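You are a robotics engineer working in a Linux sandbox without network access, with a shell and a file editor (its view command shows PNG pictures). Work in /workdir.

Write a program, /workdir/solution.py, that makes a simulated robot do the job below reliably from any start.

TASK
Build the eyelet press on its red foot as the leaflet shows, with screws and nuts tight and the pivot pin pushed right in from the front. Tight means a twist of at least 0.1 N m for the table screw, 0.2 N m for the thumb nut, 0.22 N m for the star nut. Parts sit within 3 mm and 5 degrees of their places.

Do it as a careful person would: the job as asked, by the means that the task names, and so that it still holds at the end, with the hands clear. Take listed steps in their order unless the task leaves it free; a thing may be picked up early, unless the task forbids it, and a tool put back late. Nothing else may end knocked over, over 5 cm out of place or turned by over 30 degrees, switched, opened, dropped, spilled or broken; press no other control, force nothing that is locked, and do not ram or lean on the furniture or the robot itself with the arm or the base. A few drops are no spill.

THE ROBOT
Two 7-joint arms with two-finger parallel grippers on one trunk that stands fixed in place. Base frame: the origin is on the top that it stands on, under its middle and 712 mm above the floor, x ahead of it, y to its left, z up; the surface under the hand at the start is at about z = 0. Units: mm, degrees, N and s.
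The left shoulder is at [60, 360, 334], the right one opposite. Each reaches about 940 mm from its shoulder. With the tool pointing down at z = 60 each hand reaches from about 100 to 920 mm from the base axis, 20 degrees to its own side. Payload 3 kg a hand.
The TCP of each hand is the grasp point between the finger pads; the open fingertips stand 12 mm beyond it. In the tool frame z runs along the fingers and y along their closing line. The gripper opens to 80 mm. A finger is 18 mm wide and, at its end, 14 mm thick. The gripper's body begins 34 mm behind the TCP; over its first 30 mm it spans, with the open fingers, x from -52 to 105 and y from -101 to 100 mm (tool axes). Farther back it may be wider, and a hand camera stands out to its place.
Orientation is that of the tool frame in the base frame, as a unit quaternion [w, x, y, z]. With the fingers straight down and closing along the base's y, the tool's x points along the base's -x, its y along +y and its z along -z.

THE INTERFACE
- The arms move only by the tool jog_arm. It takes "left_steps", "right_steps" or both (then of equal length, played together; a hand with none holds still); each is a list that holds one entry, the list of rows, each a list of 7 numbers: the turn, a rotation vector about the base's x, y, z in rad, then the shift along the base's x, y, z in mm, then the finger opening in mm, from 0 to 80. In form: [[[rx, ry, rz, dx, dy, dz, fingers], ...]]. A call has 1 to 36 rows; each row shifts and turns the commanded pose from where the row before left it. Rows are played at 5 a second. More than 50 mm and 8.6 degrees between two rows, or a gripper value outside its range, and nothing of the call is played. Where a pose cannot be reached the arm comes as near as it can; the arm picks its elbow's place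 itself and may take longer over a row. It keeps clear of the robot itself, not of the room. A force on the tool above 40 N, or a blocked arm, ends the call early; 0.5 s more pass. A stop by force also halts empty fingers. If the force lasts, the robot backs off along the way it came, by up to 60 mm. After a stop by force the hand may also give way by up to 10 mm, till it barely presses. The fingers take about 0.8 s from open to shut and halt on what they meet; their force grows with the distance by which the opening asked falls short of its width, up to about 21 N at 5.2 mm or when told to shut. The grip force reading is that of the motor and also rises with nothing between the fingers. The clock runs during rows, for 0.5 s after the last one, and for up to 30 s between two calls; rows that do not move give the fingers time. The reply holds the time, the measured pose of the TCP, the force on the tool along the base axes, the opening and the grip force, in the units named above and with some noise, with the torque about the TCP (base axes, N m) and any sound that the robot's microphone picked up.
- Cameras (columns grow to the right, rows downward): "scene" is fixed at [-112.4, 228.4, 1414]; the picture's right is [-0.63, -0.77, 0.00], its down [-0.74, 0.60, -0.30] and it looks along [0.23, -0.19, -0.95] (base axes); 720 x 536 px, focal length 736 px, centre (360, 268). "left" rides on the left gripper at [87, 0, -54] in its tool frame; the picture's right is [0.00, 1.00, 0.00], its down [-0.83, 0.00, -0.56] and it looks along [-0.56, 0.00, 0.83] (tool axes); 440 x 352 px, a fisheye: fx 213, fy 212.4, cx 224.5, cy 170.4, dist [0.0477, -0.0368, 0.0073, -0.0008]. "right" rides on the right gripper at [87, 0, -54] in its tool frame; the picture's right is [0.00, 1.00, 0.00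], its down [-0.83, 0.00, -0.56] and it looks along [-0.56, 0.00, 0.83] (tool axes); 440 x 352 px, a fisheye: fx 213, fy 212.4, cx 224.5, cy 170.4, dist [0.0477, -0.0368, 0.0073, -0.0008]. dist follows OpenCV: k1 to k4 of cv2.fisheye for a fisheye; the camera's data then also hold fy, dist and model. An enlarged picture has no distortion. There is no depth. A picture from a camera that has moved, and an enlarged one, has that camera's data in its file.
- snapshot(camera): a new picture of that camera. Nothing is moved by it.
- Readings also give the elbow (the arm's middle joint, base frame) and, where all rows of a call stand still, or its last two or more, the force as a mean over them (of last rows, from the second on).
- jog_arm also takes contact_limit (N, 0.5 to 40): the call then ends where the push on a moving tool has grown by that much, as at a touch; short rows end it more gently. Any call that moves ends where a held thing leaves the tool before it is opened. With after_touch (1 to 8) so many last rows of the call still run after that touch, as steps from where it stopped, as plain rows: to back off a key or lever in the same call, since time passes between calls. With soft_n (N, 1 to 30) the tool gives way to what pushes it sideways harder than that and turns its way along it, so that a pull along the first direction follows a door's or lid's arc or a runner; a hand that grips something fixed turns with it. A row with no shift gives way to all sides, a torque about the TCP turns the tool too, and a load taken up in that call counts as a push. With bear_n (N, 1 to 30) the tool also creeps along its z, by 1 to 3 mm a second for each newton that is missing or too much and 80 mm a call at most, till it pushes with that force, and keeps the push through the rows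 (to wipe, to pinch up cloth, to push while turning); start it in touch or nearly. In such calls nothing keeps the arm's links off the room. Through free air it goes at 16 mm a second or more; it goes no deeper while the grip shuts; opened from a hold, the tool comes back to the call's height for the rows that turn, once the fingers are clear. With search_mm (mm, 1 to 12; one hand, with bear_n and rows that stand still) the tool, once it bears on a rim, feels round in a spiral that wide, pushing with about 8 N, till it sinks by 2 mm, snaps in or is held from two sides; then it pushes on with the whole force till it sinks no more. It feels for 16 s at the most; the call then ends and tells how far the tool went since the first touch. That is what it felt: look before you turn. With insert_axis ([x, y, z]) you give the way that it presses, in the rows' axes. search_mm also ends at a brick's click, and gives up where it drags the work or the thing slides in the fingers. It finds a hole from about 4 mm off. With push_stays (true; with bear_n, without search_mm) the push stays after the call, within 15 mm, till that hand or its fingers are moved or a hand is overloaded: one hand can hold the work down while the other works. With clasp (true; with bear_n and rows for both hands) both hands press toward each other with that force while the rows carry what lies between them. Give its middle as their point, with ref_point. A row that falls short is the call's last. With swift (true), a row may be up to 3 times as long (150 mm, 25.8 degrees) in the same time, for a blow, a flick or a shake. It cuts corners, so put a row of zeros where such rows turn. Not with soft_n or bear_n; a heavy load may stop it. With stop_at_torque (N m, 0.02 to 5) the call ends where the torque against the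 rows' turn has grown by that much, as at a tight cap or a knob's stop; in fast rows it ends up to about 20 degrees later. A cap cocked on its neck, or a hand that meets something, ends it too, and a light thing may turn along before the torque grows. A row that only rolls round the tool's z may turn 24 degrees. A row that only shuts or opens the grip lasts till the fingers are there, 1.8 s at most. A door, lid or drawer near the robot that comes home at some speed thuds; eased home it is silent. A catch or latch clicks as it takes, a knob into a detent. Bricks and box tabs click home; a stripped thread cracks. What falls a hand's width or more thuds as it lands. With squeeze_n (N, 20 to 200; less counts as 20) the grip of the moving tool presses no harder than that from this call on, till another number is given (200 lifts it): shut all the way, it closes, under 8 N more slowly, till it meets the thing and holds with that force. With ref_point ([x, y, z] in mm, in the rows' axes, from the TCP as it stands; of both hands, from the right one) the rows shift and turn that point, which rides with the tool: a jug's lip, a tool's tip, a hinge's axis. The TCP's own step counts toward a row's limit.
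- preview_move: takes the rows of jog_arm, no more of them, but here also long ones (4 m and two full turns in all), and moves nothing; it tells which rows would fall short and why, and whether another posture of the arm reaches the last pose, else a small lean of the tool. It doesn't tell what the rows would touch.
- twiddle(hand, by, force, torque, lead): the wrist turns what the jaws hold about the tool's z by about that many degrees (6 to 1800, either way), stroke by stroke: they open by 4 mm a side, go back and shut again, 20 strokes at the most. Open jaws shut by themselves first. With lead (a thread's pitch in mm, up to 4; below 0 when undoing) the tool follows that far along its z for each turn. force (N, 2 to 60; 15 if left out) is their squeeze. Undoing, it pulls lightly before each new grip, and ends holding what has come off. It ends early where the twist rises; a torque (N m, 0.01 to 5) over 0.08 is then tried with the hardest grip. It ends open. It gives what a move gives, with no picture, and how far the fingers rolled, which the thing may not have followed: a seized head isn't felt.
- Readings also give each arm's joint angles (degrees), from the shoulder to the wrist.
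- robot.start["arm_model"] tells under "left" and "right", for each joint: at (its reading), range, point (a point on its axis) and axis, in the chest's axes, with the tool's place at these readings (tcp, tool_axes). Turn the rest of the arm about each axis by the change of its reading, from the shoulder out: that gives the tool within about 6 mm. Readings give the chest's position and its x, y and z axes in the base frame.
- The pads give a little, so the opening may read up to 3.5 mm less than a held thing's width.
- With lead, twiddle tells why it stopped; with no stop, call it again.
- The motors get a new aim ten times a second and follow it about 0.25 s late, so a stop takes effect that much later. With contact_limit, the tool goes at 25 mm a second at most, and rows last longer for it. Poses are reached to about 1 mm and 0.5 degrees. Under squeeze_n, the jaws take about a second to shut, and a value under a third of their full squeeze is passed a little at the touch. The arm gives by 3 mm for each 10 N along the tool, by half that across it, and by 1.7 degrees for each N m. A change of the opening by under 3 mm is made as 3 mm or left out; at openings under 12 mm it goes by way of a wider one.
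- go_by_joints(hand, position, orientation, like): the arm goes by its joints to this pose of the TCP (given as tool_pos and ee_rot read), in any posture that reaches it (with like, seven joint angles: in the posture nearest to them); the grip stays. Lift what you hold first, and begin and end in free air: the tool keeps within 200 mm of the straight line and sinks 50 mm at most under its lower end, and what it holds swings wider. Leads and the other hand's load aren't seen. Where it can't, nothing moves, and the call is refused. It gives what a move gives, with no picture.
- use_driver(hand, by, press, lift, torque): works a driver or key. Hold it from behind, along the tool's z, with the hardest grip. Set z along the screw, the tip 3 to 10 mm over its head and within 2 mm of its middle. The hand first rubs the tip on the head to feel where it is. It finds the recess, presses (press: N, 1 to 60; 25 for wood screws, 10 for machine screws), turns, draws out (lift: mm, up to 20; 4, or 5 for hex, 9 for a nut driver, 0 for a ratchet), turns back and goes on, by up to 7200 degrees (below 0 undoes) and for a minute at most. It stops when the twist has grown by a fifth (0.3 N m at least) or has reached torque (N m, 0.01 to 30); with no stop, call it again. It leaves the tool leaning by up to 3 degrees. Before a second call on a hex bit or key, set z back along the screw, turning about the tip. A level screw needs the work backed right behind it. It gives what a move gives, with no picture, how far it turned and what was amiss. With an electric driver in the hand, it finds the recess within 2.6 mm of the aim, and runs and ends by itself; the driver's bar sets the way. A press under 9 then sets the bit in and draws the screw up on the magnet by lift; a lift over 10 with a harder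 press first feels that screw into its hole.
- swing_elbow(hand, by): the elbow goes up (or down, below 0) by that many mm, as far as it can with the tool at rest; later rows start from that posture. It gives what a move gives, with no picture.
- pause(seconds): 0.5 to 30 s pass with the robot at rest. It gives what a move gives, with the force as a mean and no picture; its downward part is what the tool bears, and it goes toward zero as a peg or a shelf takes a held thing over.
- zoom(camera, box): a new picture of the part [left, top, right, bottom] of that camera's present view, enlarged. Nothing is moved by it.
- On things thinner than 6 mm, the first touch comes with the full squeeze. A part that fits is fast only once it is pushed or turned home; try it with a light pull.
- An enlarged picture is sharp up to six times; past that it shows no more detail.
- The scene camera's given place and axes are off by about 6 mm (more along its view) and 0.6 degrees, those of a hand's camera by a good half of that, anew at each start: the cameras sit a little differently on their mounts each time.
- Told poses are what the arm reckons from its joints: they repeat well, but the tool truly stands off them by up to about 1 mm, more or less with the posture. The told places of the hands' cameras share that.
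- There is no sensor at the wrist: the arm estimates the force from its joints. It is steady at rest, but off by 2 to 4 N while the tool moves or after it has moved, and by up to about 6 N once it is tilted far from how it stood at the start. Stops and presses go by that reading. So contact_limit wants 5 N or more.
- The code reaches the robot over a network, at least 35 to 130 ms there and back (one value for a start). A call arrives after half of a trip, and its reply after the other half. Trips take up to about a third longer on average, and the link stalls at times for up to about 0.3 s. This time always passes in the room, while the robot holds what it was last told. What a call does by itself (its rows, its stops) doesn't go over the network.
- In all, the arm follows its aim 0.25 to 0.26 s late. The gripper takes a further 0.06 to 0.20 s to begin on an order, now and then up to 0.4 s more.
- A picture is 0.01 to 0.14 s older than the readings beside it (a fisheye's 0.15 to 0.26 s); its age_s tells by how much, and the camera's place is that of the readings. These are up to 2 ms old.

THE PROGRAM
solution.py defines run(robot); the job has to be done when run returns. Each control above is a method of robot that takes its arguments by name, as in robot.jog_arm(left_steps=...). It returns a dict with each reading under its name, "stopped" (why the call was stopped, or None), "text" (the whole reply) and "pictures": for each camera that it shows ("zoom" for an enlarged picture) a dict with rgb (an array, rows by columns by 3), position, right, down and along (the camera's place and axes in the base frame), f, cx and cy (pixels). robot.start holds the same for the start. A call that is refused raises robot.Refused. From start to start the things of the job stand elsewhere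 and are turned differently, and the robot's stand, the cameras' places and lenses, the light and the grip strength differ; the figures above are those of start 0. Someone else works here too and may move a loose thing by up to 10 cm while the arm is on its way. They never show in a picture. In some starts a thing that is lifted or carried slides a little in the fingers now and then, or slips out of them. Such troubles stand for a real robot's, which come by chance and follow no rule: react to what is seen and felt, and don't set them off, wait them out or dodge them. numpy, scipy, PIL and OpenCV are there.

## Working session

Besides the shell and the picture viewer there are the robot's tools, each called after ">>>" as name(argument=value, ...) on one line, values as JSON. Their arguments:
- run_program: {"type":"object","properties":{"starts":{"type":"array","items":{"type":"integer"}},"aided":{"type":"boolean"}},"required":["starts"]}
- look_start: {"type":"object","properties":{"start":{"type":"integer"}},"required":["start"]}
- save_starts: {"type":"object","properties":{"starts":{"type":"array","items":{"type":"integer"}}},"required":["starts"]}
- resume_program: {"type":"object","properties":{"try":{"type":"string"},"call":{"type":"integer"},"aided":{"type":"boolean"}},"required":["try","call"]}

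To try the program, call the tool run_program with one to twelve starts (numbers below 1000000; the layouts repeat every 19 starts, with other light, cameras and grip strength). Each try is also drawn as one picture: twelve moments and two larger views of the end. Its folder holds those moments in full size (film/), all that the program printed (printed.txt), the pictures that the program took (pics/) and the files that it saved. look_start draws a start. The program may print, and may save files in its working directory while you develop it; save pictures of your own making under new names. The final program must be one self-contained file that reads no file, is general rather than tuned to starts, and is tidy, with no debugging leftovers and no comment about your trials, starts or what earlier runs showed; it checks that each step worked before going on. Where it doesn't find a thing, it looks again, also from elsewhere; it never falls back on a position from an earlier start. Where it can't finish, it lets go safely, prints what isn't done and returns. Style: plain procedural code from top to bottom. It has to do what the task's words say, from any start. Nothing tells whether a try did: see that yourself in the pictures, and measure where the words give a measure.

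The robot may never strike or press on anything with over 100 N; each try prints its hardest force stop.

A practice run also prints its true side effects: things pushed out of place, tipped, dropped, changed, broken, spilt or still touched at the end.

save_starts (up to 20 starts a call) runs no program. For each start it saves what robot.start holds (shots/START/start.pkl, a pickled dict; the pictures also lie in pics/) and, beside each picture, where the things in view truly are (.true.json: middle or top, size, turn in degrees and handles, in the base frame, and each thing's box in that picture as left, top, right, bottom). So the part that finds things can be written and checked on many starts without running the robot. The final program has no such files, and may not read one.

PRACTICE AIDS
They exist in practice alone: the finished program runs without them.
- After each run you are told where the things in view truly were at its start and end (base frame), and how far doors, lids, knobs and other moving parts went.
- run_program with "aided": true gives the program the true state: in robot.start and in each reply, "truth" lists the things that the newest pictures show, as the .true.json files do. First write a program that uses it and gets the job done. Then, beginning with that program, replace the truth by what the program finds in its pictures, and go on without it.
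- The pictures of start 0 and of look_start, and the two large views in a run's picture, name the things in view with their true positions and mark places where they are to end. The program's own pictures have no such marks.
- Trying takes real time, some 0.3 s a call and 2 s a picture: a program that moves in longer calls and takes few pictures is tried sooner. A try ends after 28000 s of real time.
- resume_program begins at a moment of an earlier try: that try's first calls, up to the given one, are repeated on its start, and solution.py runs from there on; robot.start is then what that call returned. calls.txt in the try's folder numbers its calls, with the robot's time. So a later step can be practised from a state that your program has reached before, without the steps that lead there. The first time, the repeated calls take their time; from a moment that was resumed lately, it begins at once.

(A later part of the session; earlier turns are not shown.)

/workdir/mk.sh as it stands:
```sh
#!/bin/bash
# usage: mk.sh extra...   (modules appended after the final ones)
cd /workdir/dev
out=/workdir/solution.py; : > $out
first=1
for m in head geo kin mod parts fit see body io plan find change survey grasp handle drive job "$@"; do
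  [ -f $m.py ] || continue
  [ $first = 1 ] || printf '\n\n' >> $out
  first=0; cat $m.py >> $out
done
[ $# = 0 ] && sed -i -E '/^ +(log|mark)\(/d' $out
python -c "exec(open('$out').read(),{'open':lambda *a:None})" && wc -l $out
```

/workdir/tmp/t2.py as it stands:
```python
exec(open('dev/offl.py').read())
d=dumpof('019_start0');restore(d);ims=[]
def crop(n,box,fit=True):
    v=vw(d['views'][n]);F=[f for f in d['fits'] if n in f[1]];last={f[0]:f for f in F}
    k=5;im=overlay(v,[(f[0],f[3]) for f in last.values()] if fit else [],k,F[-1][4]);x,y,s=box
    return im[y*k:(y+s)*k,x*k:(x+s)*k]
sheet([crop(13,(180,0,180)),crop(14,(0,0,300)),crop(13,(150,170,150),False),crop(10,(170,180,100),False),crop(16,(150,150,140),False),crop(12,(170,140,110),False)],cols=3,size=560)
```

```bash
cd /workdir && cat dev/job.py dev/step.py dev/t2.py dev/debug.py
```

```text
# For each thread: its pitch, the degrees that a stroke may have, the height of the fingertips, and that of the part when it is down.
THREADS = dict(screw=(1., (240, 120, 70), 29, 10), thumb=(1., (70, 45), 40.5, 30), star=(1.25, (120, 70), 118, 110))
NUTS = ('thumb', 'star')
# A stroke on a nut ends at a twist (N m) that is lowered from the first figure to the second if the fingers slip before it.
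NUT_TWIST, LEAST_NUT_TWIST = .55, .3
# A nut bears on its seat once the twists of its strokes add up to this.
TWISTS_IN_ALL = 1.2
# Parts that are let go this far above their seats.
RELEASE = dict(tube=16, thumb=6, star=7.8)
# How far before their seats parts may meet a second rim that has to be felt round.
RIMS = dict(tube=[81.7], arm=[21.7], ram=[53.5])
# Parts that sit loose in their seats till another one is in.
SECURED_BY = dict(table='screw2', spring='ram', lever='pin')
# How far the things that others sit on may seem off their noted poses: sideways, in height, in tilt and in yaw.
GIVE = dict(foot=(1, .1, .01, .3), arm=(1, 1, .8, .8))
# Moves from the seat that the hand needs room for.
MOVES = dict(tube=[frame((0, 0, 13))], thumb=[frame((0, 0, 4.5))], star=[frame((0, 0, 3))], pin=[frame((0, -41, 0)), LEVEL])


def aim(hand, name, turn, way):
    """Lines the held part up just before its seat; gives the tool's pose with the part seated."""
    base, _, entry = SEATS[name]
    for _ in range(3):
        views = pictures(hand, seat_of(name)[:3, 3] - way * entry, 50) + check_hold(hand)
        see_hold(hand, views, (.7, .3, .1, .3, .3, .3))
        seen = settle(base, state['things'][base], views + regard(hand, base, state['things'][base]), GIVE[base])[0]
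        target = seen @ SEATS[name][1] @ turn @ inv(state['held'][hand][1])
        ready = frame(-way * (entry + 4)) @ target
        done = alike(tool(hand), ready, 2.5, 1)
        line_up(hand, ready)
        if done:
            break
    return target


def wiggle(hand, way, radius):
    """Presses the held part along the way while it circles and turns to and fro a little."""
    angles = np.arange(12) * np.pi / 5
    path = radius * np.c_[np.outer(.013 * np.sin(2 * angles), way), spin(unit(np.cross(way, (1, 2, 3))), way, angles)]
    jog(hand, [STILL] * 3 + list(np.diff([STILL, *path, STILL], axis=0)), bear_n=10, insert_axis=way.tolist())


def push_home(hand, name, target, way):
    """Moves the part along the way till the tool is at the target; on a rim it feels for the opening. Tells if it got there."""
    def left():
        return (target - tool(hand))[:3, 3] @ way
    release, rims, radii = RELEASE.get(name, 0), [SEATS[name][2], *RIMS.get(name, [])], [2., 1.4, .7]
    while True:
        advance(hand, way, max(0, left() - release + (0 if name == 'tube' else 3)))
        if left() < release + 2 or not radii or slipped_out(hand):
            return left() < release + 2 and alike(frame(way * left()) @ tool(hand), target, 5, 181) and not slipped_out(hand)
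        log('   stuck, left %.1f' % left())
        met = [rim for rim in rims if -2.5 < left() - rim < 3.5]
        if met:
            rims.remove(met[0])
            jog(hand, [STILL] * 5, bear_n=10, search_mm=4, insert_axis=way.tolist())
        else:
            wiggle(hand, way, radii.pop())
        log('   pushed, left %.1f' % left())


def stroke(hand, start, degrees, opening, **options):
    """Grips, turns (slowly, if up to a torque), opens and goes back. Gives the degrees turned and the twist that was felt."""
    count = int(np.ceil(degrees / (3.5 if options else 20)))
    line_up(hand, start, .7, .01)
    jog(hand, [[*STILL, 0]])
    stopped = jog(hand, [[0, 0, -np.radians(degrees) / count, 0, 0, 0]] * count, **options)
    turned, twist = (yaw_of(start @ FLIP) - yaw_of(tool(hand) @ FLIP) + 60) % 360 - 60, read(hand, 'ft_torque')[2]
    jog(hand, [[*STILL, opening], STILL, STILL])
    twist = options['stop_at_torque'] if options and 'torque' in (stopped or '') else twist - read(hand, 'ft_torque')[2]
    log('   stroke %.0f %.2f' % (turned, twist))
    count = int(np.ceil(max(turned, 1) / 20))
    jog(hand, [[0, 0, np.radians(turned) / count, 0, 0, 0]] * count + [STILL])
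    return turned, twist


def height_over(hand, name, seat, guess):
    """How far above its seat the camera sees a part, or the guess if it doesn't see it well."""
    pose = raised(seat, guess)
    pose, score, _ = settle(name, pose, regard(hand, name, pose), (.5, .5, 3, .01, .01, 30 * (name == 'star') + .01), about=pose)
    return (pose - seat)[2, 3] if score > .25 else guess


def come_to_turn(name, seat):
    """Takes a hand down round a screw or nut, to where its strokes begin; gives the plan and the seat as that hand sees it."""
    _, strokes, tips, down = THREADS[kind(name)]
    grip, width = frame((0, 0, tips + 12 - down)) @ FLIP, GRIPS[kind(name)][-1][3]
    places = [(0, seat @ frame(yaw=yaw)) for yaw in range(0, 360, 5)]

    def plan_for(things, limit=45.):
        best = None
        for (more, degrees), hand in product(zip((0, 10, 20), strokes), HANDS):
            moves = [frame(yaw=-turn) for turn in np.linspace(0, degrees, 2 + degrees // 20)]
            plan = reach(hand, name, places, grip, width - 3, scenes_for(hand, without(things, name)), moves, limit=limit - more)
            if plan:
                best, limit = dict(plan, degrees=degrees), plan['cost'] + more
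        return best
    plan = plan_for(state['things'])
    for _ in range(2):
        plan = plan or make_room(name, [], 55, plan_for) and plan_for(state['things'])
    plan = plan or plan_for(state['things'], np.inf)
    if not plan:
        raise Trouble(f'no way to turn the {name}')
    log(short(plan), plan['degrees'])
    hand = plan['hand']
    set_fingers(hand, plan['width'] + PLAY)
    go_to_top(plan)
    go_in(plan, plan['bend'])
    shift = seen_shift(hand, 'foot', seat[:3, 3])
    start = shift @ plan['place'] @ grip
    line_up(hand, raised(start, 18), .4)
    if advance(hand, -UP, 18 if name in NUTS else 22, 6, 1):
        start = raised(start, (tool(hand) - start)[2, 3] + 1.5)
    if abs(start[2, 3] - tips - 12) > 3.5:
        raise Trouble(f'the fingers met something at the {name}')
    return dict(plan, start=start), shift @ seat


def run_down(name):
    """Turns a part down its thread with the fingers, stroke by stroke: a screw till it is down, a nut till it is tight."""
    pitch, _, _, down = THREADS[kind(name)]
    home = raised(seat_of(name), down - SEATS[name][1][2, 3])
    plan, seat = come_to_turn(name, home)
    hand, opening, count, done = plan['hand'], plan['width'] + PLAY, 0, False
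    limit, twists, reached = NUT_TWIST, 0, []
    due = seen = (state['things'][name] - home)[2, 3]
    while not done and due > -7:
        count += 1
        start = raised(plan['start'], 0 if name in NUTS else max(0, min(due, seen) - 2))
        if name in NUTS and min(due, seen + .5) < .7:
            # The strokes differ in length, so that they don't all end between two ribs.
            turned, twist = stroke(hand, start, min(plan['degrees'], 65) - 5 * (count % 6), opening, stop_at_torque=limit)
            twists += twist
            if twist >= limit:
                reached.append(limit)
            elif twists > TWISTS_IN_ALL or due < -3:
                limit = max(limit - .02, LEAST_NUT_TWIST)
        else:
            turned, _ = stroke(hand, start, np.clip(max(due, seen - .7) * 360 / pitch, 45, plan['degrees']), opening)
        due, seen = np.array([due, seen]) - pitch * max(turned, 15) / 360
        if count % 4 == 0 or due < .1:
            seen = height_over(hand, name, seat, max(seen, 0))
        log('   height %.1f %.1f' % (due, seen))
        done = due < .1 and seen < 1.2 and (name not in NUTS or len(reached) >= 3)
        state['things'][name] = raised(home, 0 if done else max(due, seen, 0))
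    withdraw(plan, name)
    if not done:
        raise Trouble(f'the {name} did not go down its thread or did not get tight')
    if reached:
        print(f'{name} nut: tightened with {reached[-1]:.2f} N m')


def rests_at(name):
    """The pose of a part that has just been put in."""
    return raised(seat_of(name), RELEASE[name] if name in NUTS else 0)


def seen_at(name, place, views):
    pose, score, sight = settle(name, place, views, (1.5, 2, 2, 2))
    return sight > .1 and score > (.32 if name == 'spring' else .25) and alike(pose, place, 6, 6)


def check_seat(name, views):
    """Notes the part as built in if these views, or closer ones, show it in its place."""
    place = state['things'][name]
    if not (views and seen_at(name, place, views)):
        views = close_views(name, place)
        if not seen_at(name, place, views):
            forget(name)
            raise Trouble(f'the {name} is not in its seat')
    state['placed'].append(name)


def mount(name):
    """Fetches a part and puts it in its seat."""
    for _, place in equals(name, rests_at(name)):
        if name in state['things'] and alike(state['things'][name], place, 2.5, 9):
            state['things'][name] = place
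            return check_seat(name, [])
    entry, moves = SEATS[name][2], MOVES.get(name, [LEVEL])
    way = seat_of(name)[:3, 1] if name == 'pin' else -UP
    rise, goals = 25 if name == 'pin' else max(25, entry + 6) - moves[0][2, 3], equals(name, seat_of(name))
    suits = upright if name in NUTS else firm
    if holder(name) and not suits(inv(state['held'][holder(name)][1])):
        raise NoWay(f'the {name} cannot be put in as it is held')
    hand = holder(name) or fetch(name, goals, moves, rise, suits)
    mark('held ' + name)
    plan = bring(hand, goals, moves, rise)
    careful(hand, frame(-way * (entry + 5)) @ plan['place'] @ inv(state['held'][hand][1]), 2)
    turn = inv(seat_of(name)) @ plan['place']
    target = aim(hand, name, turn, way)
    if not push_home(hand, name, target, way):
        glide(hand, frame(-way * (entry + 5 + (tool(hand) - target)[:3, 3] @ way)) @ tool(hand), 5, contact_limit=25)
        raise Trouble(f'the {name} did not go home')
    if name == 'pin':
        advance(hand, way, 5, 16)
    log('left', (target - tool(hand))[:3, 3] @ way)
    let_go(hand)
    state['things'][name] = rests_at(name) @ turn
    check_seat(name, withdraw(plan, name))


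def straighten(name):
    """Takes up the play that the push on the pin has left, by shutting the fingers where the handle should be."""
    best, seat = None, seat_of('arm') @ SEATS[name][1]
    for (drawback, grip, width), hand in product(grips_of(name), HANDS):
        if grip[0, 3] < -80 and firm(grip):
            scenes = scenes_for(hand, without(state['things'], name))
            best = reach(hand, name, [(drawback, seat)], grip, width + 10, scenes, limit=best['cost'] if best else 70) or best
    if best:
        hand = best['hand']
        set_fingers(hand, best['width'] + PLAY)
        go_to_top(best)
        go_in(best, best['bend'])
        line_up(hand, seen_shift(hand, 'foot', state['things']['foot'][:3, 3]) @ seat @ best['grip'], .5)
        set_fingers(hand, best['width'] - 9)
        set_fingers(hand, best['width'] + PLAY)
        withdraw(best, name)


def clear_ground(name):
    """Moves the parts away that would be hard to take once this one is built in."""
    later = list(SEATS)[list(SEATS).index(name) + 1:]
    for other in later:
        future = {**state['things'], name: seat_of(name)}
        if other in future and not in_holder(other):
            near = cKDTree(points_of({name: future[name]})[:, :2]).query(future[other][:2, 3])[0] < 150
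            if near and not plan_aside(other, future, 30):
                set_aside(other, 55)


STEPS = [(take_stock, 'parts'), (mount, 'table'), (mount, 'screw1'), (mount, 'screw2'), (run_down, 'screw2'), (run_down, 'screw1'),
         (drive, 'screw1'), (drive, 'screw2'), (put_back, 'driver'), (mount, 'anvil'), (mount, 'guide'),
         (mount, 'thumb'), (run_down, 'thumb'), (mount, 'tube'), (clear_ground, 'arm'), (mount, 'arm'), (mount, 'spring'), (mount, 'collar'),
         (mount, 'ram'), (mount, 'star'), (run_down, 'star'), (mount, 'lever'), (mount, 'pin'), (straighten, 'lever')]


def back_off(hand):
    """Takes the hand back into free air the way it came, and notes if a thing has slipped out of it."""
    plan = state['plans'].pop(hand, None)
    if slipped_out(hand):
        name, hold = state['held'].pop(hand)
        state['trail'][name].insert(0, frame(ball_of(name, tool(hand) @ hold)[:3] * [1, 1, 0]) @ grounded(name, LEVEL))
        state['tried'] = None
    if plan:
        if tool(hand)[2, 3] < plan['bend'][2, 3]:
            glide(hand, raised(tool(hand), (plan['bend'] - tool(hand))[2, 3]), 5, contact_limit=20)
        for pose in [*plan['corners'], plan['top']]:
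            if pose[2, 3] > tool(hand)[2, 3] - 10:
                glide(hand, frame((pose - tool(hand))[:3, 3]) @ tool(hand), 5, 2, contact_limit=20)
    if hand not in state['held']:
        set_fingers(hand, max(state['opening'][hand], 30.))


def empty_hands():
    for hand, (name, _) in list(state['held'].items()):
        if name == 'driver':
            put_back(name)
        else:
            put_aside(hand)


def recover(trouble, tries):
    """After a step that went wrong: hands clear, a thing that is still held put down if need be, and a new look round."""
    for hand in HANDS:
        back_off(hand)
    if isinstance(trouble, Blocked) and state['tried']:
        state['failed'].append(state['tried'])
    state['tried'] = None
    for part, securing in SECURED_BY.items():
        if part in state['placed'] and securing not in state['placed']:
            state['placed'].remove(part)
            state['done'].remove(STEPS.index((mount, part)))
    if tries % 2 == 0 or isinstance(trouble, NoWay):
        empty_hands()
    if state['done'] and not state['held']:
        refresh()


def steps_left():
    return [index for index in range(len(STEPS)) if index not in state['done']]


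def work():
    """Takes the steps in their order; one that goes wrong is tried again, but not for ever."""
    tries, trouble, index = [0] * len(STEPS), None, 0
    while steps_left() and max(tries) < 9:
        try:
            if trouble:
                recover(trouble, tries[index])
            trouble, index = None, steps_left()[0]
            action, name = STEPS[index]
            action(name)
            state['done'].add(index)
            mark(action.__name__ + ' ' + name)
        except (Trouble, state['robot'].Refused) as caught:
            trouble = caught
            tries[index] += 1
            print(f'{STEPS[index][1]}: {trouble}')
            log('TROUBLE', STEPS[index][0].__name__, STEPS[index][1], trouble)
            mark('trouble')


def run(robot):
    begin(robot)
    work()
    for action, *hand in [(back_off, 'left'), (back_off, 'right'), (empty_hands,), (park, 'left'), (park, 'right')]:
        try:
            action(*hand)
        except (Trouble, robot.Refused) as trouble:
            print(f'while clearing up: {trouble}')
    for index in steps_left():
        print('not done:', STEPS[index][0].__name__.replace('_', ' '), STEPS[index][1])
ONLY = list(range(24))
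_run, _begin = run, begin
def begin(robot):
    if 'BLOB' in globals(): resume(robot, BLOB)
    else: _begin(robot)
    state['done'] |= set(range(len(STEPS))) - set(globals().get('ONLY', range(99)))
def run(robot):
    try:
        _run(robot); print('END', steps_left())
    except Exception: log(traceback.format_exc()); print('FAILED', traceback.format_exc()[-300:])
    finish()


# ---- development only ----
import pickle, time, functools, traceback, warnings; warnings.simplefilter("ignore")
np.set_printoptions(precision=2, suppress=True, linewidth=170)
LOG = open('log.txt', 'w'); VIEWS = []; T0 = time.time(); CALLS = [0]
def log(*a): print('[%d %.0fs]' % (CALLS[0], state.get('reading', {}).get('clock', 0)), *a, file=LOG, flush=True)
def pp(T): return '(%.1f %.1f %.1f | %.1f %.1f %.1f)' % (*T[:3, 3], *Rotation.from_matrix(T[:3, :3]).as_euler('ZYX', degrees=True))
def short(a):
    if isinstance(a, np.ndarray): return pp(a) if a.shape == (4, 4) else str(a) if a.size < 9 else '<arr>'
    if isinstance(a, (list, tuple)): return '[' + ' '.join(short(x) for x in a) + ']' if len(a) < 9 else '<%d>' % len(a)
    if isinstance(a, dict) and 'grip' in a: return '<%s tilt %.0f cost %.0f %.0f wait %.0f at %s top %s>' % (a['hand'], np.degrees(np.arcsin(a['grip'][2, 0])), a['cost'], a.get('total', 0), a['wait'][0], pp(a['place'] @ a['grip'] @ FLIP), a['top'][:3, 3].round())
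    if isinstance(a, dict): return '<view>' if 'tone' in a else '{' + ' '.join(f'{k}={short(v)}' for k, v in a.items()) + '}' if len(a) < 9 and 'tree' not in a else '<dict>'
    return '%.2f' % a if isinstance(a, float) else str(a)
def traced(*names):
    for n in names:
        def wrap(f):
            @functools.wraps(f)
            def g(*a, **k):
                t = time.process_time()
                try: r = f(*a, **k)
                except Exception as e: log(f.__name__, *map(short, a), 'RAISED', repr(e)); raise
                log(f.__name__, *map(short, a), short(k) if k else '', '->', short(r), 'cpu %.1f' % (time.process_time() - t)); return r
            return g
        globals()[n] = wrap(globals()[n])
_ask, _make_view, _look = ask, make_view, look
def ask(control, **k):
    if state['reading'].get('clock', 0) > globals().get('CLOCK_CAP', 4700): raise SystemError('time cap')
    try: r = _ask(control, **k)
    except state['robot'].Refused as e: log('REFUSED', control, str(e)[:200], k.get('hand'), np.round(k.get('like', 0)), *[read(h, 'joint angles').round() for h in HANDS]); raise
    CALLS[0] += 1
    extra = [l for l in r['text'].split('\n') if l and not l.startswith(('left_', 'right_', 'chest', 'clock', 'stops so far', 'head pan', 'left joints allow', 'right joints allow', 'hardest press of base'))]
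    if control != 'zoom' and control != 'snapshot' and (extra or r.get('stopped')): log('  >', control, ' / '.join(extra)[:400])
    if 'leant' in ' '.join(extra) or 'robot' in ' '.join(extra) or 'at its end' in ' '.join(extra): log('JOINTS', 'left' if 'left_steps' in k else 'right', *[read(h, 'joint angles').tolist() for h in HANDS])
    return r
def make_view(camera, picture): return dict(_make_view(camera, picture), rgb=picture['rgb'])
def look(*a):
    v = _look(*a)
    if v:
        v['n'] = len(VIEWS); w = {k: x for k, x in v.items() if k not in ('tone', 'rgb')}
        VIEWS.append(dict(w, jpg=cv2.imencode('.webp', v['rgb'], [cv2.IMWRITE_WEBP_QUALITY, 97])[1], call=CALLS[0]))
    return v
def snapshot_state():
    s = {k: v for k, v in state.items() if k not in ('robot', 'reading', 'lens', 'rated', 'first map')}
    s['lens'] = {c: {k: v for k, v in l.items() if k != 'rgb'} | dict(shape=l['rgb'].shape) for c, l in state['lens'].items()}
    return pickle.loads(pickle.dumps(s))
MARKS = []
def mark(tag): MARKS.append((tag, CALLS[0], snapshot_state())); log('MARK', tag)
def finish():
    mark('end'); pickle.dump(dict(views=VIEWS, marks=MARKS, fits=FITS), open('dump.pkl', 'wb'))
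    log('real %.0f cpu %.0f' % (time.time() - T0, time.process_time()))

_settle = settle
QUIET = [0]
def settle(name, pose, views, spread, *a, **k):
    r = _settle(name, pose, views, spread, *a, **k)
    if not QUIET[0]:
        d = difference(pose, r[0]); R = k['about'][:3, :3] if k.get('about') is not None else np.eye(3)
        log('   fit', name, [v.get('n') for v in views], 'hold' if k.get('about') is not None else '', 'd', d[3:] @ R, np.degrees(d[:3] @ R), 'score %.2f sight %.2f' % r[1:])
        FITS.append((name, [v.get('n') for v in views], pose, r[0], k.get('things') or all_things(), CALLS[0]))
    return r
FITS = []
_candidates = candidates
def candidates(*a, **k):
    QUIET[0] += 1
    try: r = _candidates(*a, **k)
    finally: QUIET[0] -= 1
    for n in dict.fromkeys(x[1] for x in r):
        R = [x for x in r if x[1] == n]
        log('   found', n, pp(R[0][2]), ' '.join('%.2f' % x[0] for x in R))
    return r
def resume(robot, blob):
    import base64, zlib
    CALLS[0] = FIRST_CALL
    state.update(pickle.loads(zlib.decompress(base64.b64decode(blob))), robot=robot, reading=dict(robot.start))
    state.setdefault('doubted', []); state['first map'] = np.float32(state['first map'])
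    for l in state['lens'].values(): l['rgb'] = np.zeros(l['shape'], np.uint8)
_search = search
def search(name, views):
    mark('search ' + name)
    _search(name, views)
    log('RESULT', name, name in state['things'] and (pp(state['things'][name]), ball_of(name, state['things'][name])[:3]))
_examine = examine
def examine(name, place, hints):
    n = len(VIEWS); QUIET[0] += 1
    try: r = _examine(name, place, hints)
    finally: QUIET[0] -= 1
    r = sorted(r, key=first, reverse=True)
    log('EXAMINE', name, ball_of(name, place)[:3], 'views', n, len(VIEWS) - 1, *['%.2f %s' % (s, pp(p)) for s, p in r[:2]])
    if r: FITS.append((name, list(range(n, len(VIEWS))), place, r[0][1], all_things(), CALLS[0]))
    return r

traced('plan_push', 'push_aside', 'plan_move', 'take', 'bring', 'aim', 'push_home', 'set_down', 'make_room', 'hand_over', 'refresh')
```

```bash
cd /workdir && ./mk.sh debug step t2 && cp -r dev dev_old12
```

```text
2523 /workdir/solution.py
```

>>> run_program(starts=[122,123,124,125,135,140])

```text
start 122: the program ran to its end; ended at 2785 s after 1655 calls; force stops 0; side effects: none; picture: runs/067_start122/film.png
truly, at the start (base frame, mm): press table middle [310.0, 91.0, 4.0], turned -88.0 degrees; eyelet anvil middle [283.0, -328.0, 25.0], turned -100.0 degrees; edge guide middle [84.0, 234.0, 9.0], turned -166.0 degrees; spacer tube middle [120.0, 71.0, 30.0], turned 157.0 degrees; press arm middle [437.0, 140.0, 39.0], turned 179.0 degrees; clamp collar middle [152.0, 130.0, 4.0], turned 36.0 degrees; return spring middle [234.0, 88.0, 13.0], turned 89.0 degrees; press ram middle [410.0, -387.0, 52.0], turned -84.0 degrees; press lever middle [359.0, -507.0, 11.0], turned -6.0 degrees; pivot pin middle [314.0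, -394.0, 20.0], turned -84.0 degrees; table screw middle [394.0, -243.0, 19.0], turned -84.0 degrees; table screw middle [399.0, -285.0, 19.0], turned -84.0 degrees; thumb nut middle [204.0, -245.0, 8.0], turned -73.0 degrees; star nut middle [114.0, -251.0, 8.0], turned 114.0 degrees; desk fan plug middle [685.0, 130.0, 160.0], turned -90.0 degrees; parts holder middle [351.0, -321.0, 18.0], turned -84.0 degrees
truly, at the end (base frame, mm): press table middle [334.0, -35.0, 24.0], turned -90.0 degrees; eyelet anvil middle [334.0, -36.0, 25.0], turned -55.0 degrees; edge guide middle [333.0, -93.0, 29.0], turned -90.0 degrees; spacer tube middle [334.0, -152.0, 50.0], turned 180.0 degrees; press arm middle [334.0, -94.0, 119.0], turned -90.0 degrees; clamp collar middle [333.0, -152.0, 106.0], turned 36.0 degrees; return spring middle [334.0, -35.0, 115.0], turned 134.0 degrees; press ram middle [334.0, -35.0, 94.0], turned -30.0 degrees; press lever middle [334.0, -26.0, 145.0], turned -90.0 degrees; pivot pin middle [333.0, -85.0, 145.0], turned -90.0 degrees; table screw middle [334.0, -7.0, 21.0], turned -109.0 degrees; table screw middle [334.0, -63.0, 21.0], turned 160.0 degrees; thumb nut middle [334.0, -98.0, 38.0], turned -152.0 degrees; star nut middle [334.0, -152.0, 118.0], turned 99.0 degrees; desk fan vanes middle [414.0, 344.0, 265.0], turned to 0.0 degrees (shut 0.0, open 180.0)
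truly, parts that move: desk fan vanes turns from 0 (shut) to 180 (open) degrees: 0 at the start, 0 to 0 on the way, 0 at the end; desk fan speed dial turns from 0 (shut) to 120 (open) degrees: 0 at the start, 0 to 0 on the way, 0 at the end
guide: the guide is not where it was
thumb nut: tightened with 0.53 N m
star nut: tightened with 0.55 N m
pin: the right hand fell short
END []

start 123: the program ran to its end; ended at 3220 s after 2090 calls; force stops 0; side effects: none; picture: runs/067_start123/film.png
truly, at the start (base frame, mm): press table middle [288.0, 126.0, 4.0], turned 21.0 degrees; eyelet anvil middle [140.0, -246.0, 17.0], turned 98.0 degrees; edge guide middle [175.0, 153.0, 9.0], turned -6.0 degrees; spacer tube middle [177.0, 234.0, 30.0], turned 12.0 degrees; press arm middle [503.0, 208.0, 39.0], turned 7.0 degrees; clamp collar middle [269.0, 357.0, 4.0], turned 65.0 degrees; return spring middle [116.0, 155.0, 13.0], turned 40.0 degrees; press ram middle [413.0, -321.0, 52.0], turned -81.0 degrees; press lever middle [308.0, -458.0, 11.0], turned -1.0 degrees; pivot pin middle [318.0, -335.0, 20.0], turned -81.0 degrees; table screw middle [389.0, -178.0, 19.0], turned -81.0 degrees; table screw middle [396.0, -221.0, 19.0], turned -81.0 degrees; thumb nut middle [159.0, -183.0, 8.0], turned 108.0 degrees; star nut middle [181.0, -307.0, 8.0], turned -74.0 degrees; desk fan vanes middle [414.0, 393.0, 265.0], turned to 0.0 degrees (shut 0.0, open 180.0); desk fan plug middle [685.0, 180.0, 160.0], turned -90.0 degrees
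truly, at the end (base frame, mm): press table middle [334.0, 15.0, 24.0], turned 90.0 degrees; eyelet anvil middle [334.0, 15.0, 25.0], turned 7.0 degrees; edge guide middle [333.0, -44.0, 29.0], turned -90.0 degrees; spacer tube middle [334.0, -102.0, 50.0], turned 89.0 degrees; press arm middle [335.0, -44.0, 119.0], turned -91.0 degrees; clamp collar middle [333.0, -103.0, 106.0], turned 153.0 degrees; return spring middle [336.0, 14.0, 115.0], turned -94.0 degrees; press ram middle [335.0, 14.0, 94.0], turned -46.0 degrees; press lever middle [334.0, 24.0, 145.0], turned -89.0 degrees; pivot pin middle [334.0, -36.0, 145.0], turned -91.0 degrees; table screw middle [334.0, 43.0, 21.0], turned -80.0 degrees; table screw middle [334.0, -13.0, 21.0], turned -138.0 degrees; thumb nut middle [334.0, -48.0, 38.0], turned 131.0 degrees; star nut middle [334.0, -102.0, 118.0], turned 150.0 degrees; desk fan vanes middle [414.0, 393.0, 265.0], turned to 0.0 degrees (shut 0.0, open 180.0)
truly, parts that move: desk fan vanes turns from 0 (shut) to 180 (open) degrees: 0 at the start, 0 to 0 on the way, 0 at the end; desk fan speed dial turns from 0 (shut) to 120 (open) degrees: 0 at the start, 0 to 0 on the way, 0 at the end
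thumb nut: tightened with 0.41 N m
spring: the right arm was stopped on its way
spring: the right arm was stopped on its way
spring: the right hand was stopped: stopped in row 11 (right hand): the held thing left the tool; the commanded pose is now the measured one
star nut: tightened with 0.51 N m
lever: the fingers met something at the lever
END []

start 124: the program ran to its end; ended at 2973 s after 2047 calls; force stops 0; side effects: none; picture: runs/067_start124/film.png
truly, at the start (base frame, mm): press table middle [274.0, 164.0, 4.0], turned -12.0 degrees; eyelet anvil middle [246.0, -388.0, 17.0], turned -93.0 degrees; edge guide middle [85.0, 208.0, 9.0], turned 176.0 degrees; spacer tube middle [520.0, 257.0, 30.0], turned -174.0 degrees; press arm middle [418.0, 186.0, 39.0], turned -88.0 degrees; clamp collar middle [227.0, 251.0, 4.0], turned 116.0 degrees; return spring middle [188.0, 167.0, 13.0], turned -95.0 degrees; press ram middle [390.0, -288.0, 52.0], turned -97.0 degrees; press lever middle [533.0, -342.0, 11.0], turned 172.0 degrees; pivot pin middle [295.0, -274.0, 20.0], turned -97.0 degrees; table screw middle [408.0, -144.0, 19.0], turned -97.0 degrees; table screw middle [403.0, -187.0, 19.0], turned -97.0 degrees; thumb nut middle [117.0, -54.0, 8.0], turned -81.0 degrees; star nut middle [203.0, -278.0, 8.0], turned -41.0 degrees; desk fan vanes middle [414.0, 443.0, 265.0], turned to 0.0 degrees (shut 0.0, open 180.0); desk fan plug middle [685.0, 230.0, 160.0], turned -90.0 degrees
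truly, at the end (base frame, mm): press table middle [334.0, 65.0, 24.0], turned 90.0 degrees; eyelet anvil middle [334.0, 65.0, 25.0], turned -153.0 degrees; edge guide middle [85.0, 208.0, 9.0], turned 176.0 degrees; spacer tube middle [520.0, 257.0, 30.0], turned -174.0 degrees; press arm middle [418.0, 186.0, 39.0], turned -88.0 degrees; clamp collar middle [227.0, 251.0, 4.0], turned 116.0 degrees; return spring middle [188.0, 167.0, 13.0], turned -95.0 degrees; press ram middle [390.0, -288.0, 52.0], turned -97.0 degrees; press lever middle [533.0, -342.0, 11.0], turned 172.0 degrees; pivot pin middle [295.0, -274.0, 20.0], turned -97.0 degrees; table screw middle [334.0, 93.0, 21.0], turned -69.0 degrees; table screw middle [334.0, 37.0, 21.0], turned 136.0 degrees; thumb nut middle [117.0, -54.0, 8.0], turned -81.0 degrees; star nut middle [203.0, -278.0, 8.0], turned -41.0 degrees; desk fan vanes middle [414.0, 443.0, 265.0], turned to 0.0 degrees (shut 0.0, open 180.0)
truly, parts that move: desk fan vanes turns from 0 (shut) to 180 (open) degrees: 0 at the start, 0 to 0 on the way, 0 at the end; desk fan speed dial turns from 0 (shut) to 120 (open) degrees: 0 at the start, 0 to 0 on the way, 0 at the end
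guide: the guide is not where it was
guide: the guide is not to be found
guide: the guide is not to be found
guide: the guide is not to be found
guide: the guide is not to be found
guide: the guide is not to be found
guide: the guide is not to be found
guide: the guide is not to be found
guide: the guide is not to be found
not done: mount guide
not done: mount thumb
not done: run down thumb
not done: mount tube
not done: clear ground arm
not done: mount arm
not done: mount spring
not done: mount collar
not done: mount ram
not done: mount star
not done: run down star
not done: mount lever
not done: mount pin
not done: straighten lever
END [10, 11, 12, 13, 14, 15, 16, 17, 18, 19, 20, 21, 22, 23]

start 125: the program ran to its end; ended at 2347 s after 1485 calls; force stops 0; side effects: none; picture: runs/067_start125/film.png
truly, at the start (base frame, mm): press table middle [287.0, 182.0, 4.0], turned -87.0 degrees; eyelet anvil middle [551.0, -283.0, 17.0], turned -38.0 degrees; edge guide middle [201.0, 175.0, 9.0], turned -29.0 degrees; spacer tube middle [256.0, 319.0, 30.0], turned -69.0 degrees; press arm middle [392.0, 214.0, 39.0], turned -85.0 degrees; clamp collar middle [240.0, 389.0, 4.0], turned 60.0 degrees; return spring middle [193.0, 249.0, 13.0], turned -69.0 degrees; press ram middle [400.0, -306.0, 52.0], turned -99.0 degrees; press lever middle [408.0, -406.0, 11.0], turned -32.0 degrees; pivot pin middle [306.0, -290.0, 20.0], turned -99.0 degrees; table screw middle [422.0, -163.0, 19.0], turned -99.0 degrees; table screw middle [415.0, -206.0, 19.0], turned -99.0 degrees; thumb nut middle [222.0, -148.0, 8.0], turned -99.0 degrees; star nut middle [226.0, -226.0, 8.0], turned -92.0 degrees; desk fan vanes middle [414.0, 444.0, 265.0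], turned to 0.0 degrees (shut 0.0, open 180.0); desk fan plug middle [685.0, 230.0, 160.0], turned -90.0 degrees
truly, at the end (base frame, mm): press table middle [334.0, 66.0, 24.0], turned 90.0 degrees; eyelet anvil middle [334.0, 65.0, 25.0], turned 111.0 degrees; edge guide middle [333.0, 5.0, 29.0], turned -90.0 degrees; spacer tube middle [334.0, -52.0, 50.0], turned 0.0 degrees; press arm middle [334.0, 6.0, 119.0], turned -90.0 degrees; clamp collar middle [334.0, -53.0, 106.0], turned 50.0 degrees; return spring middle [334.0, 64.0, 115.0], turned 49.0 degrees; press ram middle [334.0, 64.0, 94.0], turned -45.0 degrees; press lever middle [334.0, 74.0, 145.0], turned -90.0 degrees; pivot pin middle [333.0, 14.0, 145.0], turned -90.0 degrees; table screw middle [334.0, 93.0, 21.0], turned -149.0 degrees; table screw middle [334.0, 37.0, 21.0], turned 96.0 degrees; thumb nut middle [334.0, 2.0, 38.0], turned -73.0 degrees; star nut middle [334.0, -52.0, 118.0], turned -21.0 degrees; desk fan vanes middle [414.0, 444.0, 265.0], turned to 0.0 degrees (shut 0.0, open 180.0)
truly, parts that move: desk fan vanes turns from 0 (shut) to 180 (open) degrees: 0 at the start, 0 to 0 on the way, 0 at the end; desk fan speed dial turns from 0 (shut) to 120 (open) degrees: 0 at the start, 0 to 0 on the way, 0 at the end
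thumb: the thumb is not where it was
thumb nut: tightened with 0.49 N m
star nut: tightened with 0.55 N m
END []

start 135: the program ran to its end; ended at 2552 s after 1521 calls; force stops 0; side effects: none; picture: runs/067_start135/film.png
truly, at the start (base frame, mm): press table middle [32.0, 171.0, 4.0], turned 75.0 degrees; eyelet anvil middle [236.0, -392.0, 17.0], turned 49.0 degrees; edge guide middle [279.0, 117.0, 9.0], turned 91.0 degrees; spacer tube middle [246.0, 242.0, 30.0], turned 84.0 degrees; press arm middle [362.0, 179.0, 39.0], turned 1.0 degrees; clamp collar middle [202.0, 181.0, 4.0], turned -177.0 degrees; return spring middle [176.0, 242.0, 13.0], turned -123.0 degrees; press ram middle [395.0, -369.0, 52.0], turned -90.0 degrees; press lever middle [366.0, -469.0, 11.0], turned 35.0 degrees; pivot pin middle [299.0, -366.0, 20.0], turned -90.0 degrees; table screw middle [395.0, -224.0, 19.0], turned -90.0 degrees; table screw middle [395.0, -267.0, 19.0], turned -90.0 degrees; thumb nut middle [195.0, -198.0, 8.0], turned -66.0 degrees; star nut middle [101.0, -214.0, 8.0], turned 10.0 degrees; desk fan plug middle [685.0, 180.0, 160.0], turned -90.0 degrees; desk fan vanes middle [414.0, 394.0, 265.0], turned to 0.0 degrees (shut 0.0, open 180.0)
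truly, at the end (base frame, mm): press table middle [335.0, 15.0, 24.0], turned -90.0 degrees; eyelet anvil middle [334.0, 15.0, 25.0], turned -12.0 degrees; edge guide middle [334.0, -44.0, 29.0], turned -90.0 degrees; spacer tube middle [334.0, -102.0, 50.0], turned 90.0 degrees; press arm middle [334.0, -44.0, 119.0], turned -90.0 degrees; clamp collar middle [334.0, -103.0, 106.0], turned 156.0 degrees; return spring middle [335.0, 15.0, 115.0], turned -3.0 degrees; press ram middle [335.0, 14.0, 94.0], turned -180.0 degrees; press lever middle [334.0, 24.0, 145.0], turned -90.0 degrees; pivot pin middle [333.0, -35.0, 145.0], turned -90.0 degrees; table screw middle [334.0, 43.0, 21.0], turned 161.0 degrees; table screw middle [334.0, -13.0, 21.0], turned 144.0 degrees; thumb nut middle [334.0, -48.0, 38.0], turned 170.0 degrees; star nut middle [334.0, -102.0, 118.0], turned -120.0 degrees; desk fan vanes middle [414.0, 394.0, 265.0], turned to 0.0 degrees (shut 0.0, open 180.0)
truly, parts that move: desk fan vanes turns from 0 (shut) to 180 (open) degrees: 0 at the start, 0 to 0 on the way, 0 at the end; desk fan speed dial turns from 0 (shut) to 120 (open) degrees: 0 at the start, 0 to 0 on the way, 0 at the end
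thumb nut: tightened with 0.45 N m
star nut: tightened with 0.55 N m
pin: the left hand was stopped: stopped in row 4 (left hand): the force on the tool changed by as much as was asked; the commanded pose now lies on the row's line, as far along as the tool got
END []

start 140: the program ran to its end; ended at 1363 s after 1331 calls; force stops 0; side effects: none; picture: runs/067_start140/film.png
truly, at the start (base frame, mm): press table middle [306.0, 123.0, 4.0], turned -97.0 degrees; eyelet anvil middle [437.0, -103.0, 17.0], turned 62.0 degrees; edge guide middle [462.0, 155.0, 9.0], turned -172.0 degrees; spacer tube middle [151.0, 104.0, 30.0], turned 9.0 degrees; press arm middle [385.0, 107.0, 39.0], turned 101.0 degrees; clamp collar middle [217.0, 121.0, 4.0], turned -144.0 degrees; return spring middle [185.0, 238.0, 13.0], turned 52.0 degrees; press ram middle [422.0, -403.0, 52.0], turned -85.0 degrees; press lever middle [454.0, -466.0, 11.0], turned 8.0 degrees; pivot pin middle [326.0, -409.0, 20.0], turned -85.0 degrees; table screw middle [409.0, -259.0, 19.0], turned -85.0 degrees; table screw middle [413.0, -301.0, 19.0], turned -85.0 degrees; thumb nut middle [109.0, -228.0, 8.0], turned -93.0 degrees; star nut middle [218.0, -350.0, 8.0], turned -94.0 degrees; desk fan plug middle [685.0, 130.0, 160.0], turned -90.0 degrees; desk fan vanes middle [414.0, 344.0, 265.0], turned to 0.0 degrees (shut 0.0, open 180.0)
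truly, at the end (base frame, mm): press table middle [332.0, -35.0, 24.0], turned -88.0 degrees; eyelet anvil middle [437.0, -103.0, 17.0], turned 62.0 degrees; edge guide middle [462.0, 155.0, 9.0], turned -172.0 degrees; spacer tube middle [151.0, 104.0, 30.0], turned 9.0 degrees; press arm middle [441.0, 20.0, 39.0], turned 90.0 degrees; clamp collar middle [217.0, 121.0, 4.0], turned -144.0 degrees; return spring middle [185.0, 238.0, 13.0], turned 52.0 degrees; press ram middle [422.0, -402.0, 52.0], turned -85.0 degrees; press lever middle [454.0, -466.0, 11.0], turned 8.0 degrees; pivot pin middle [327.0, -409.0, 20.0], turned -85.0 degrees; table screw middle [342.0, -8.0, 31.0], turned 88.0 degrees; table screw middle [334.0, -63.0, 21.0], turned 135.0 degrees; thumb nut middle [109.0, -228.0, 8.0], turned -93.0 degrees; star nut middle [218.0, -350.0, 8.0], turned -94.0 degrees; desk fan vanes middle [414.0, 344.0, 265.0], turned to 0.0 degrees (shut 0.0, open 180.0)
truly, parts that move: desk fan vanes turns from 0 (shut) to 180 (open) degrees: 0 at the start, 0 to 0 on the way, 0 at the end; desk fan speed dial turns from 0 (shut) to 120 (open) degrees: 0 at the start, 0 to 0 on the way, 0 at the end
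screw1: the screw1 did not go home
screw1: the fingers met something at the screw1
screw1: the fingers met something at the screw1
screw1: the fingers met something at the screw1
screw1: the fingers met something at the screw1
screw1: the fingers met something at the screw1
screw1: the fingers met something at the screw1
screw1: the fingers met something at the screw1
screw1: the fingers met something at the screw1
screw1: the fingers met something at the screw1
not done: run down screw1
not done: drive screw1
not done: drive screw2
not done: put back driver
not done: mount anvil
not done: mount guide
not done: mount thumb
not done: run down thumb
not done: mount tube
not done: clear ground arm
not done: mount arm
not done: mount spring
not done: mount collar
not done: mount ram
not done: mount star
not done: run down star
not done: mount lever
not done: mount pin
not done: straighten lever
END [5, 6, 7, 8, 9, 10, 11, 12, 13, 14, 15, 16, 17, 18, 19, 20, 21, 22, 23]
```

```bash
cd /workdir; for s in 122 123 124 125 135 140; do echo == $s; grep -E "TROUBLE|REFUSED|leant" runs/067_start$s/log.txt | cut -c1-260 | head -20; done
```

```text
== 122
[655 1076s] TROUBLE mount guide the guide is not where it was
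[1499 2612s] TROUBLE mount pin the right hand fell short
== 123
[1076 1781s] TROUBLE mount spring the right arm was stopped on its way
[1195 1899s] TROUBLE mount spring the right arm was stopped on its way
[1432 2220s] TROUBLE mount spring the right hand was stopped: stopped in row 11 (right hand): the held thing left the tool; the commanded pose is now the measured one
[1900 2972s] TROUBLE mount lever the fingers met something at the lever
== 124
[649 1072s] TROUBLE mount guide the guide is not where it was
[850 1356s] TROUBLE mount guide the guide is not to be found
[1045 1629s] TROUBLE mount guide the guide is not to be found
[1198 1824s] TROUBLE mount guide the guide is not to be found
[1369 2056s] TROUBLE mount guide the guide is not to be found
[1523 2248s] TROUBLE mount guide the guide is not to be found
[1680 2453s] TROUBLE mount guide the guide is not to be found
[1862 2713s] TROUBLE mount guide the guide is not to be found
[2044 2964s] TROUBLE mount guide the guide is not to be found
== 125
[681 1116s] TROUBLE mount thumb the thumb is not where it was
== 135
[1385 2429s] TROUBLE mount pin the left hand was stopped: stopped in row 4 (left hand): the force on the tool changed by as much as was asked; the commanded pose now lies on the row's line, as far along as the tool got
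== 140
[233 314s] TROUBLE mount screw1 the screw1 did not go home
[444 671s] TROUBLE run_down screw1 the fingers met something at the screw1
[546 743s] TROUBLE run_down screw1 the fingers met something at the screw1
[646 808s] TROUBLE run_down screw1 the fingers met something at the screw1
[753 877s] TROUBLE run_down screw1 the fingers met something at the screw1
[855 949s] TROUBLE run_down screw1 the fingers met something at the screw1
[1013 1138s] TROUBLE run_down screw1 the fingers met something at the screw1
[1120 1210s] TROUBLE run_down screw1 the fingers met something at the screw1
[1222 1284s] TROUBLE run_down screw1 the fingers met something at the screw1
[1326 1350s] TROUBLE run_down screw1 the fingers met something at the screw1
```

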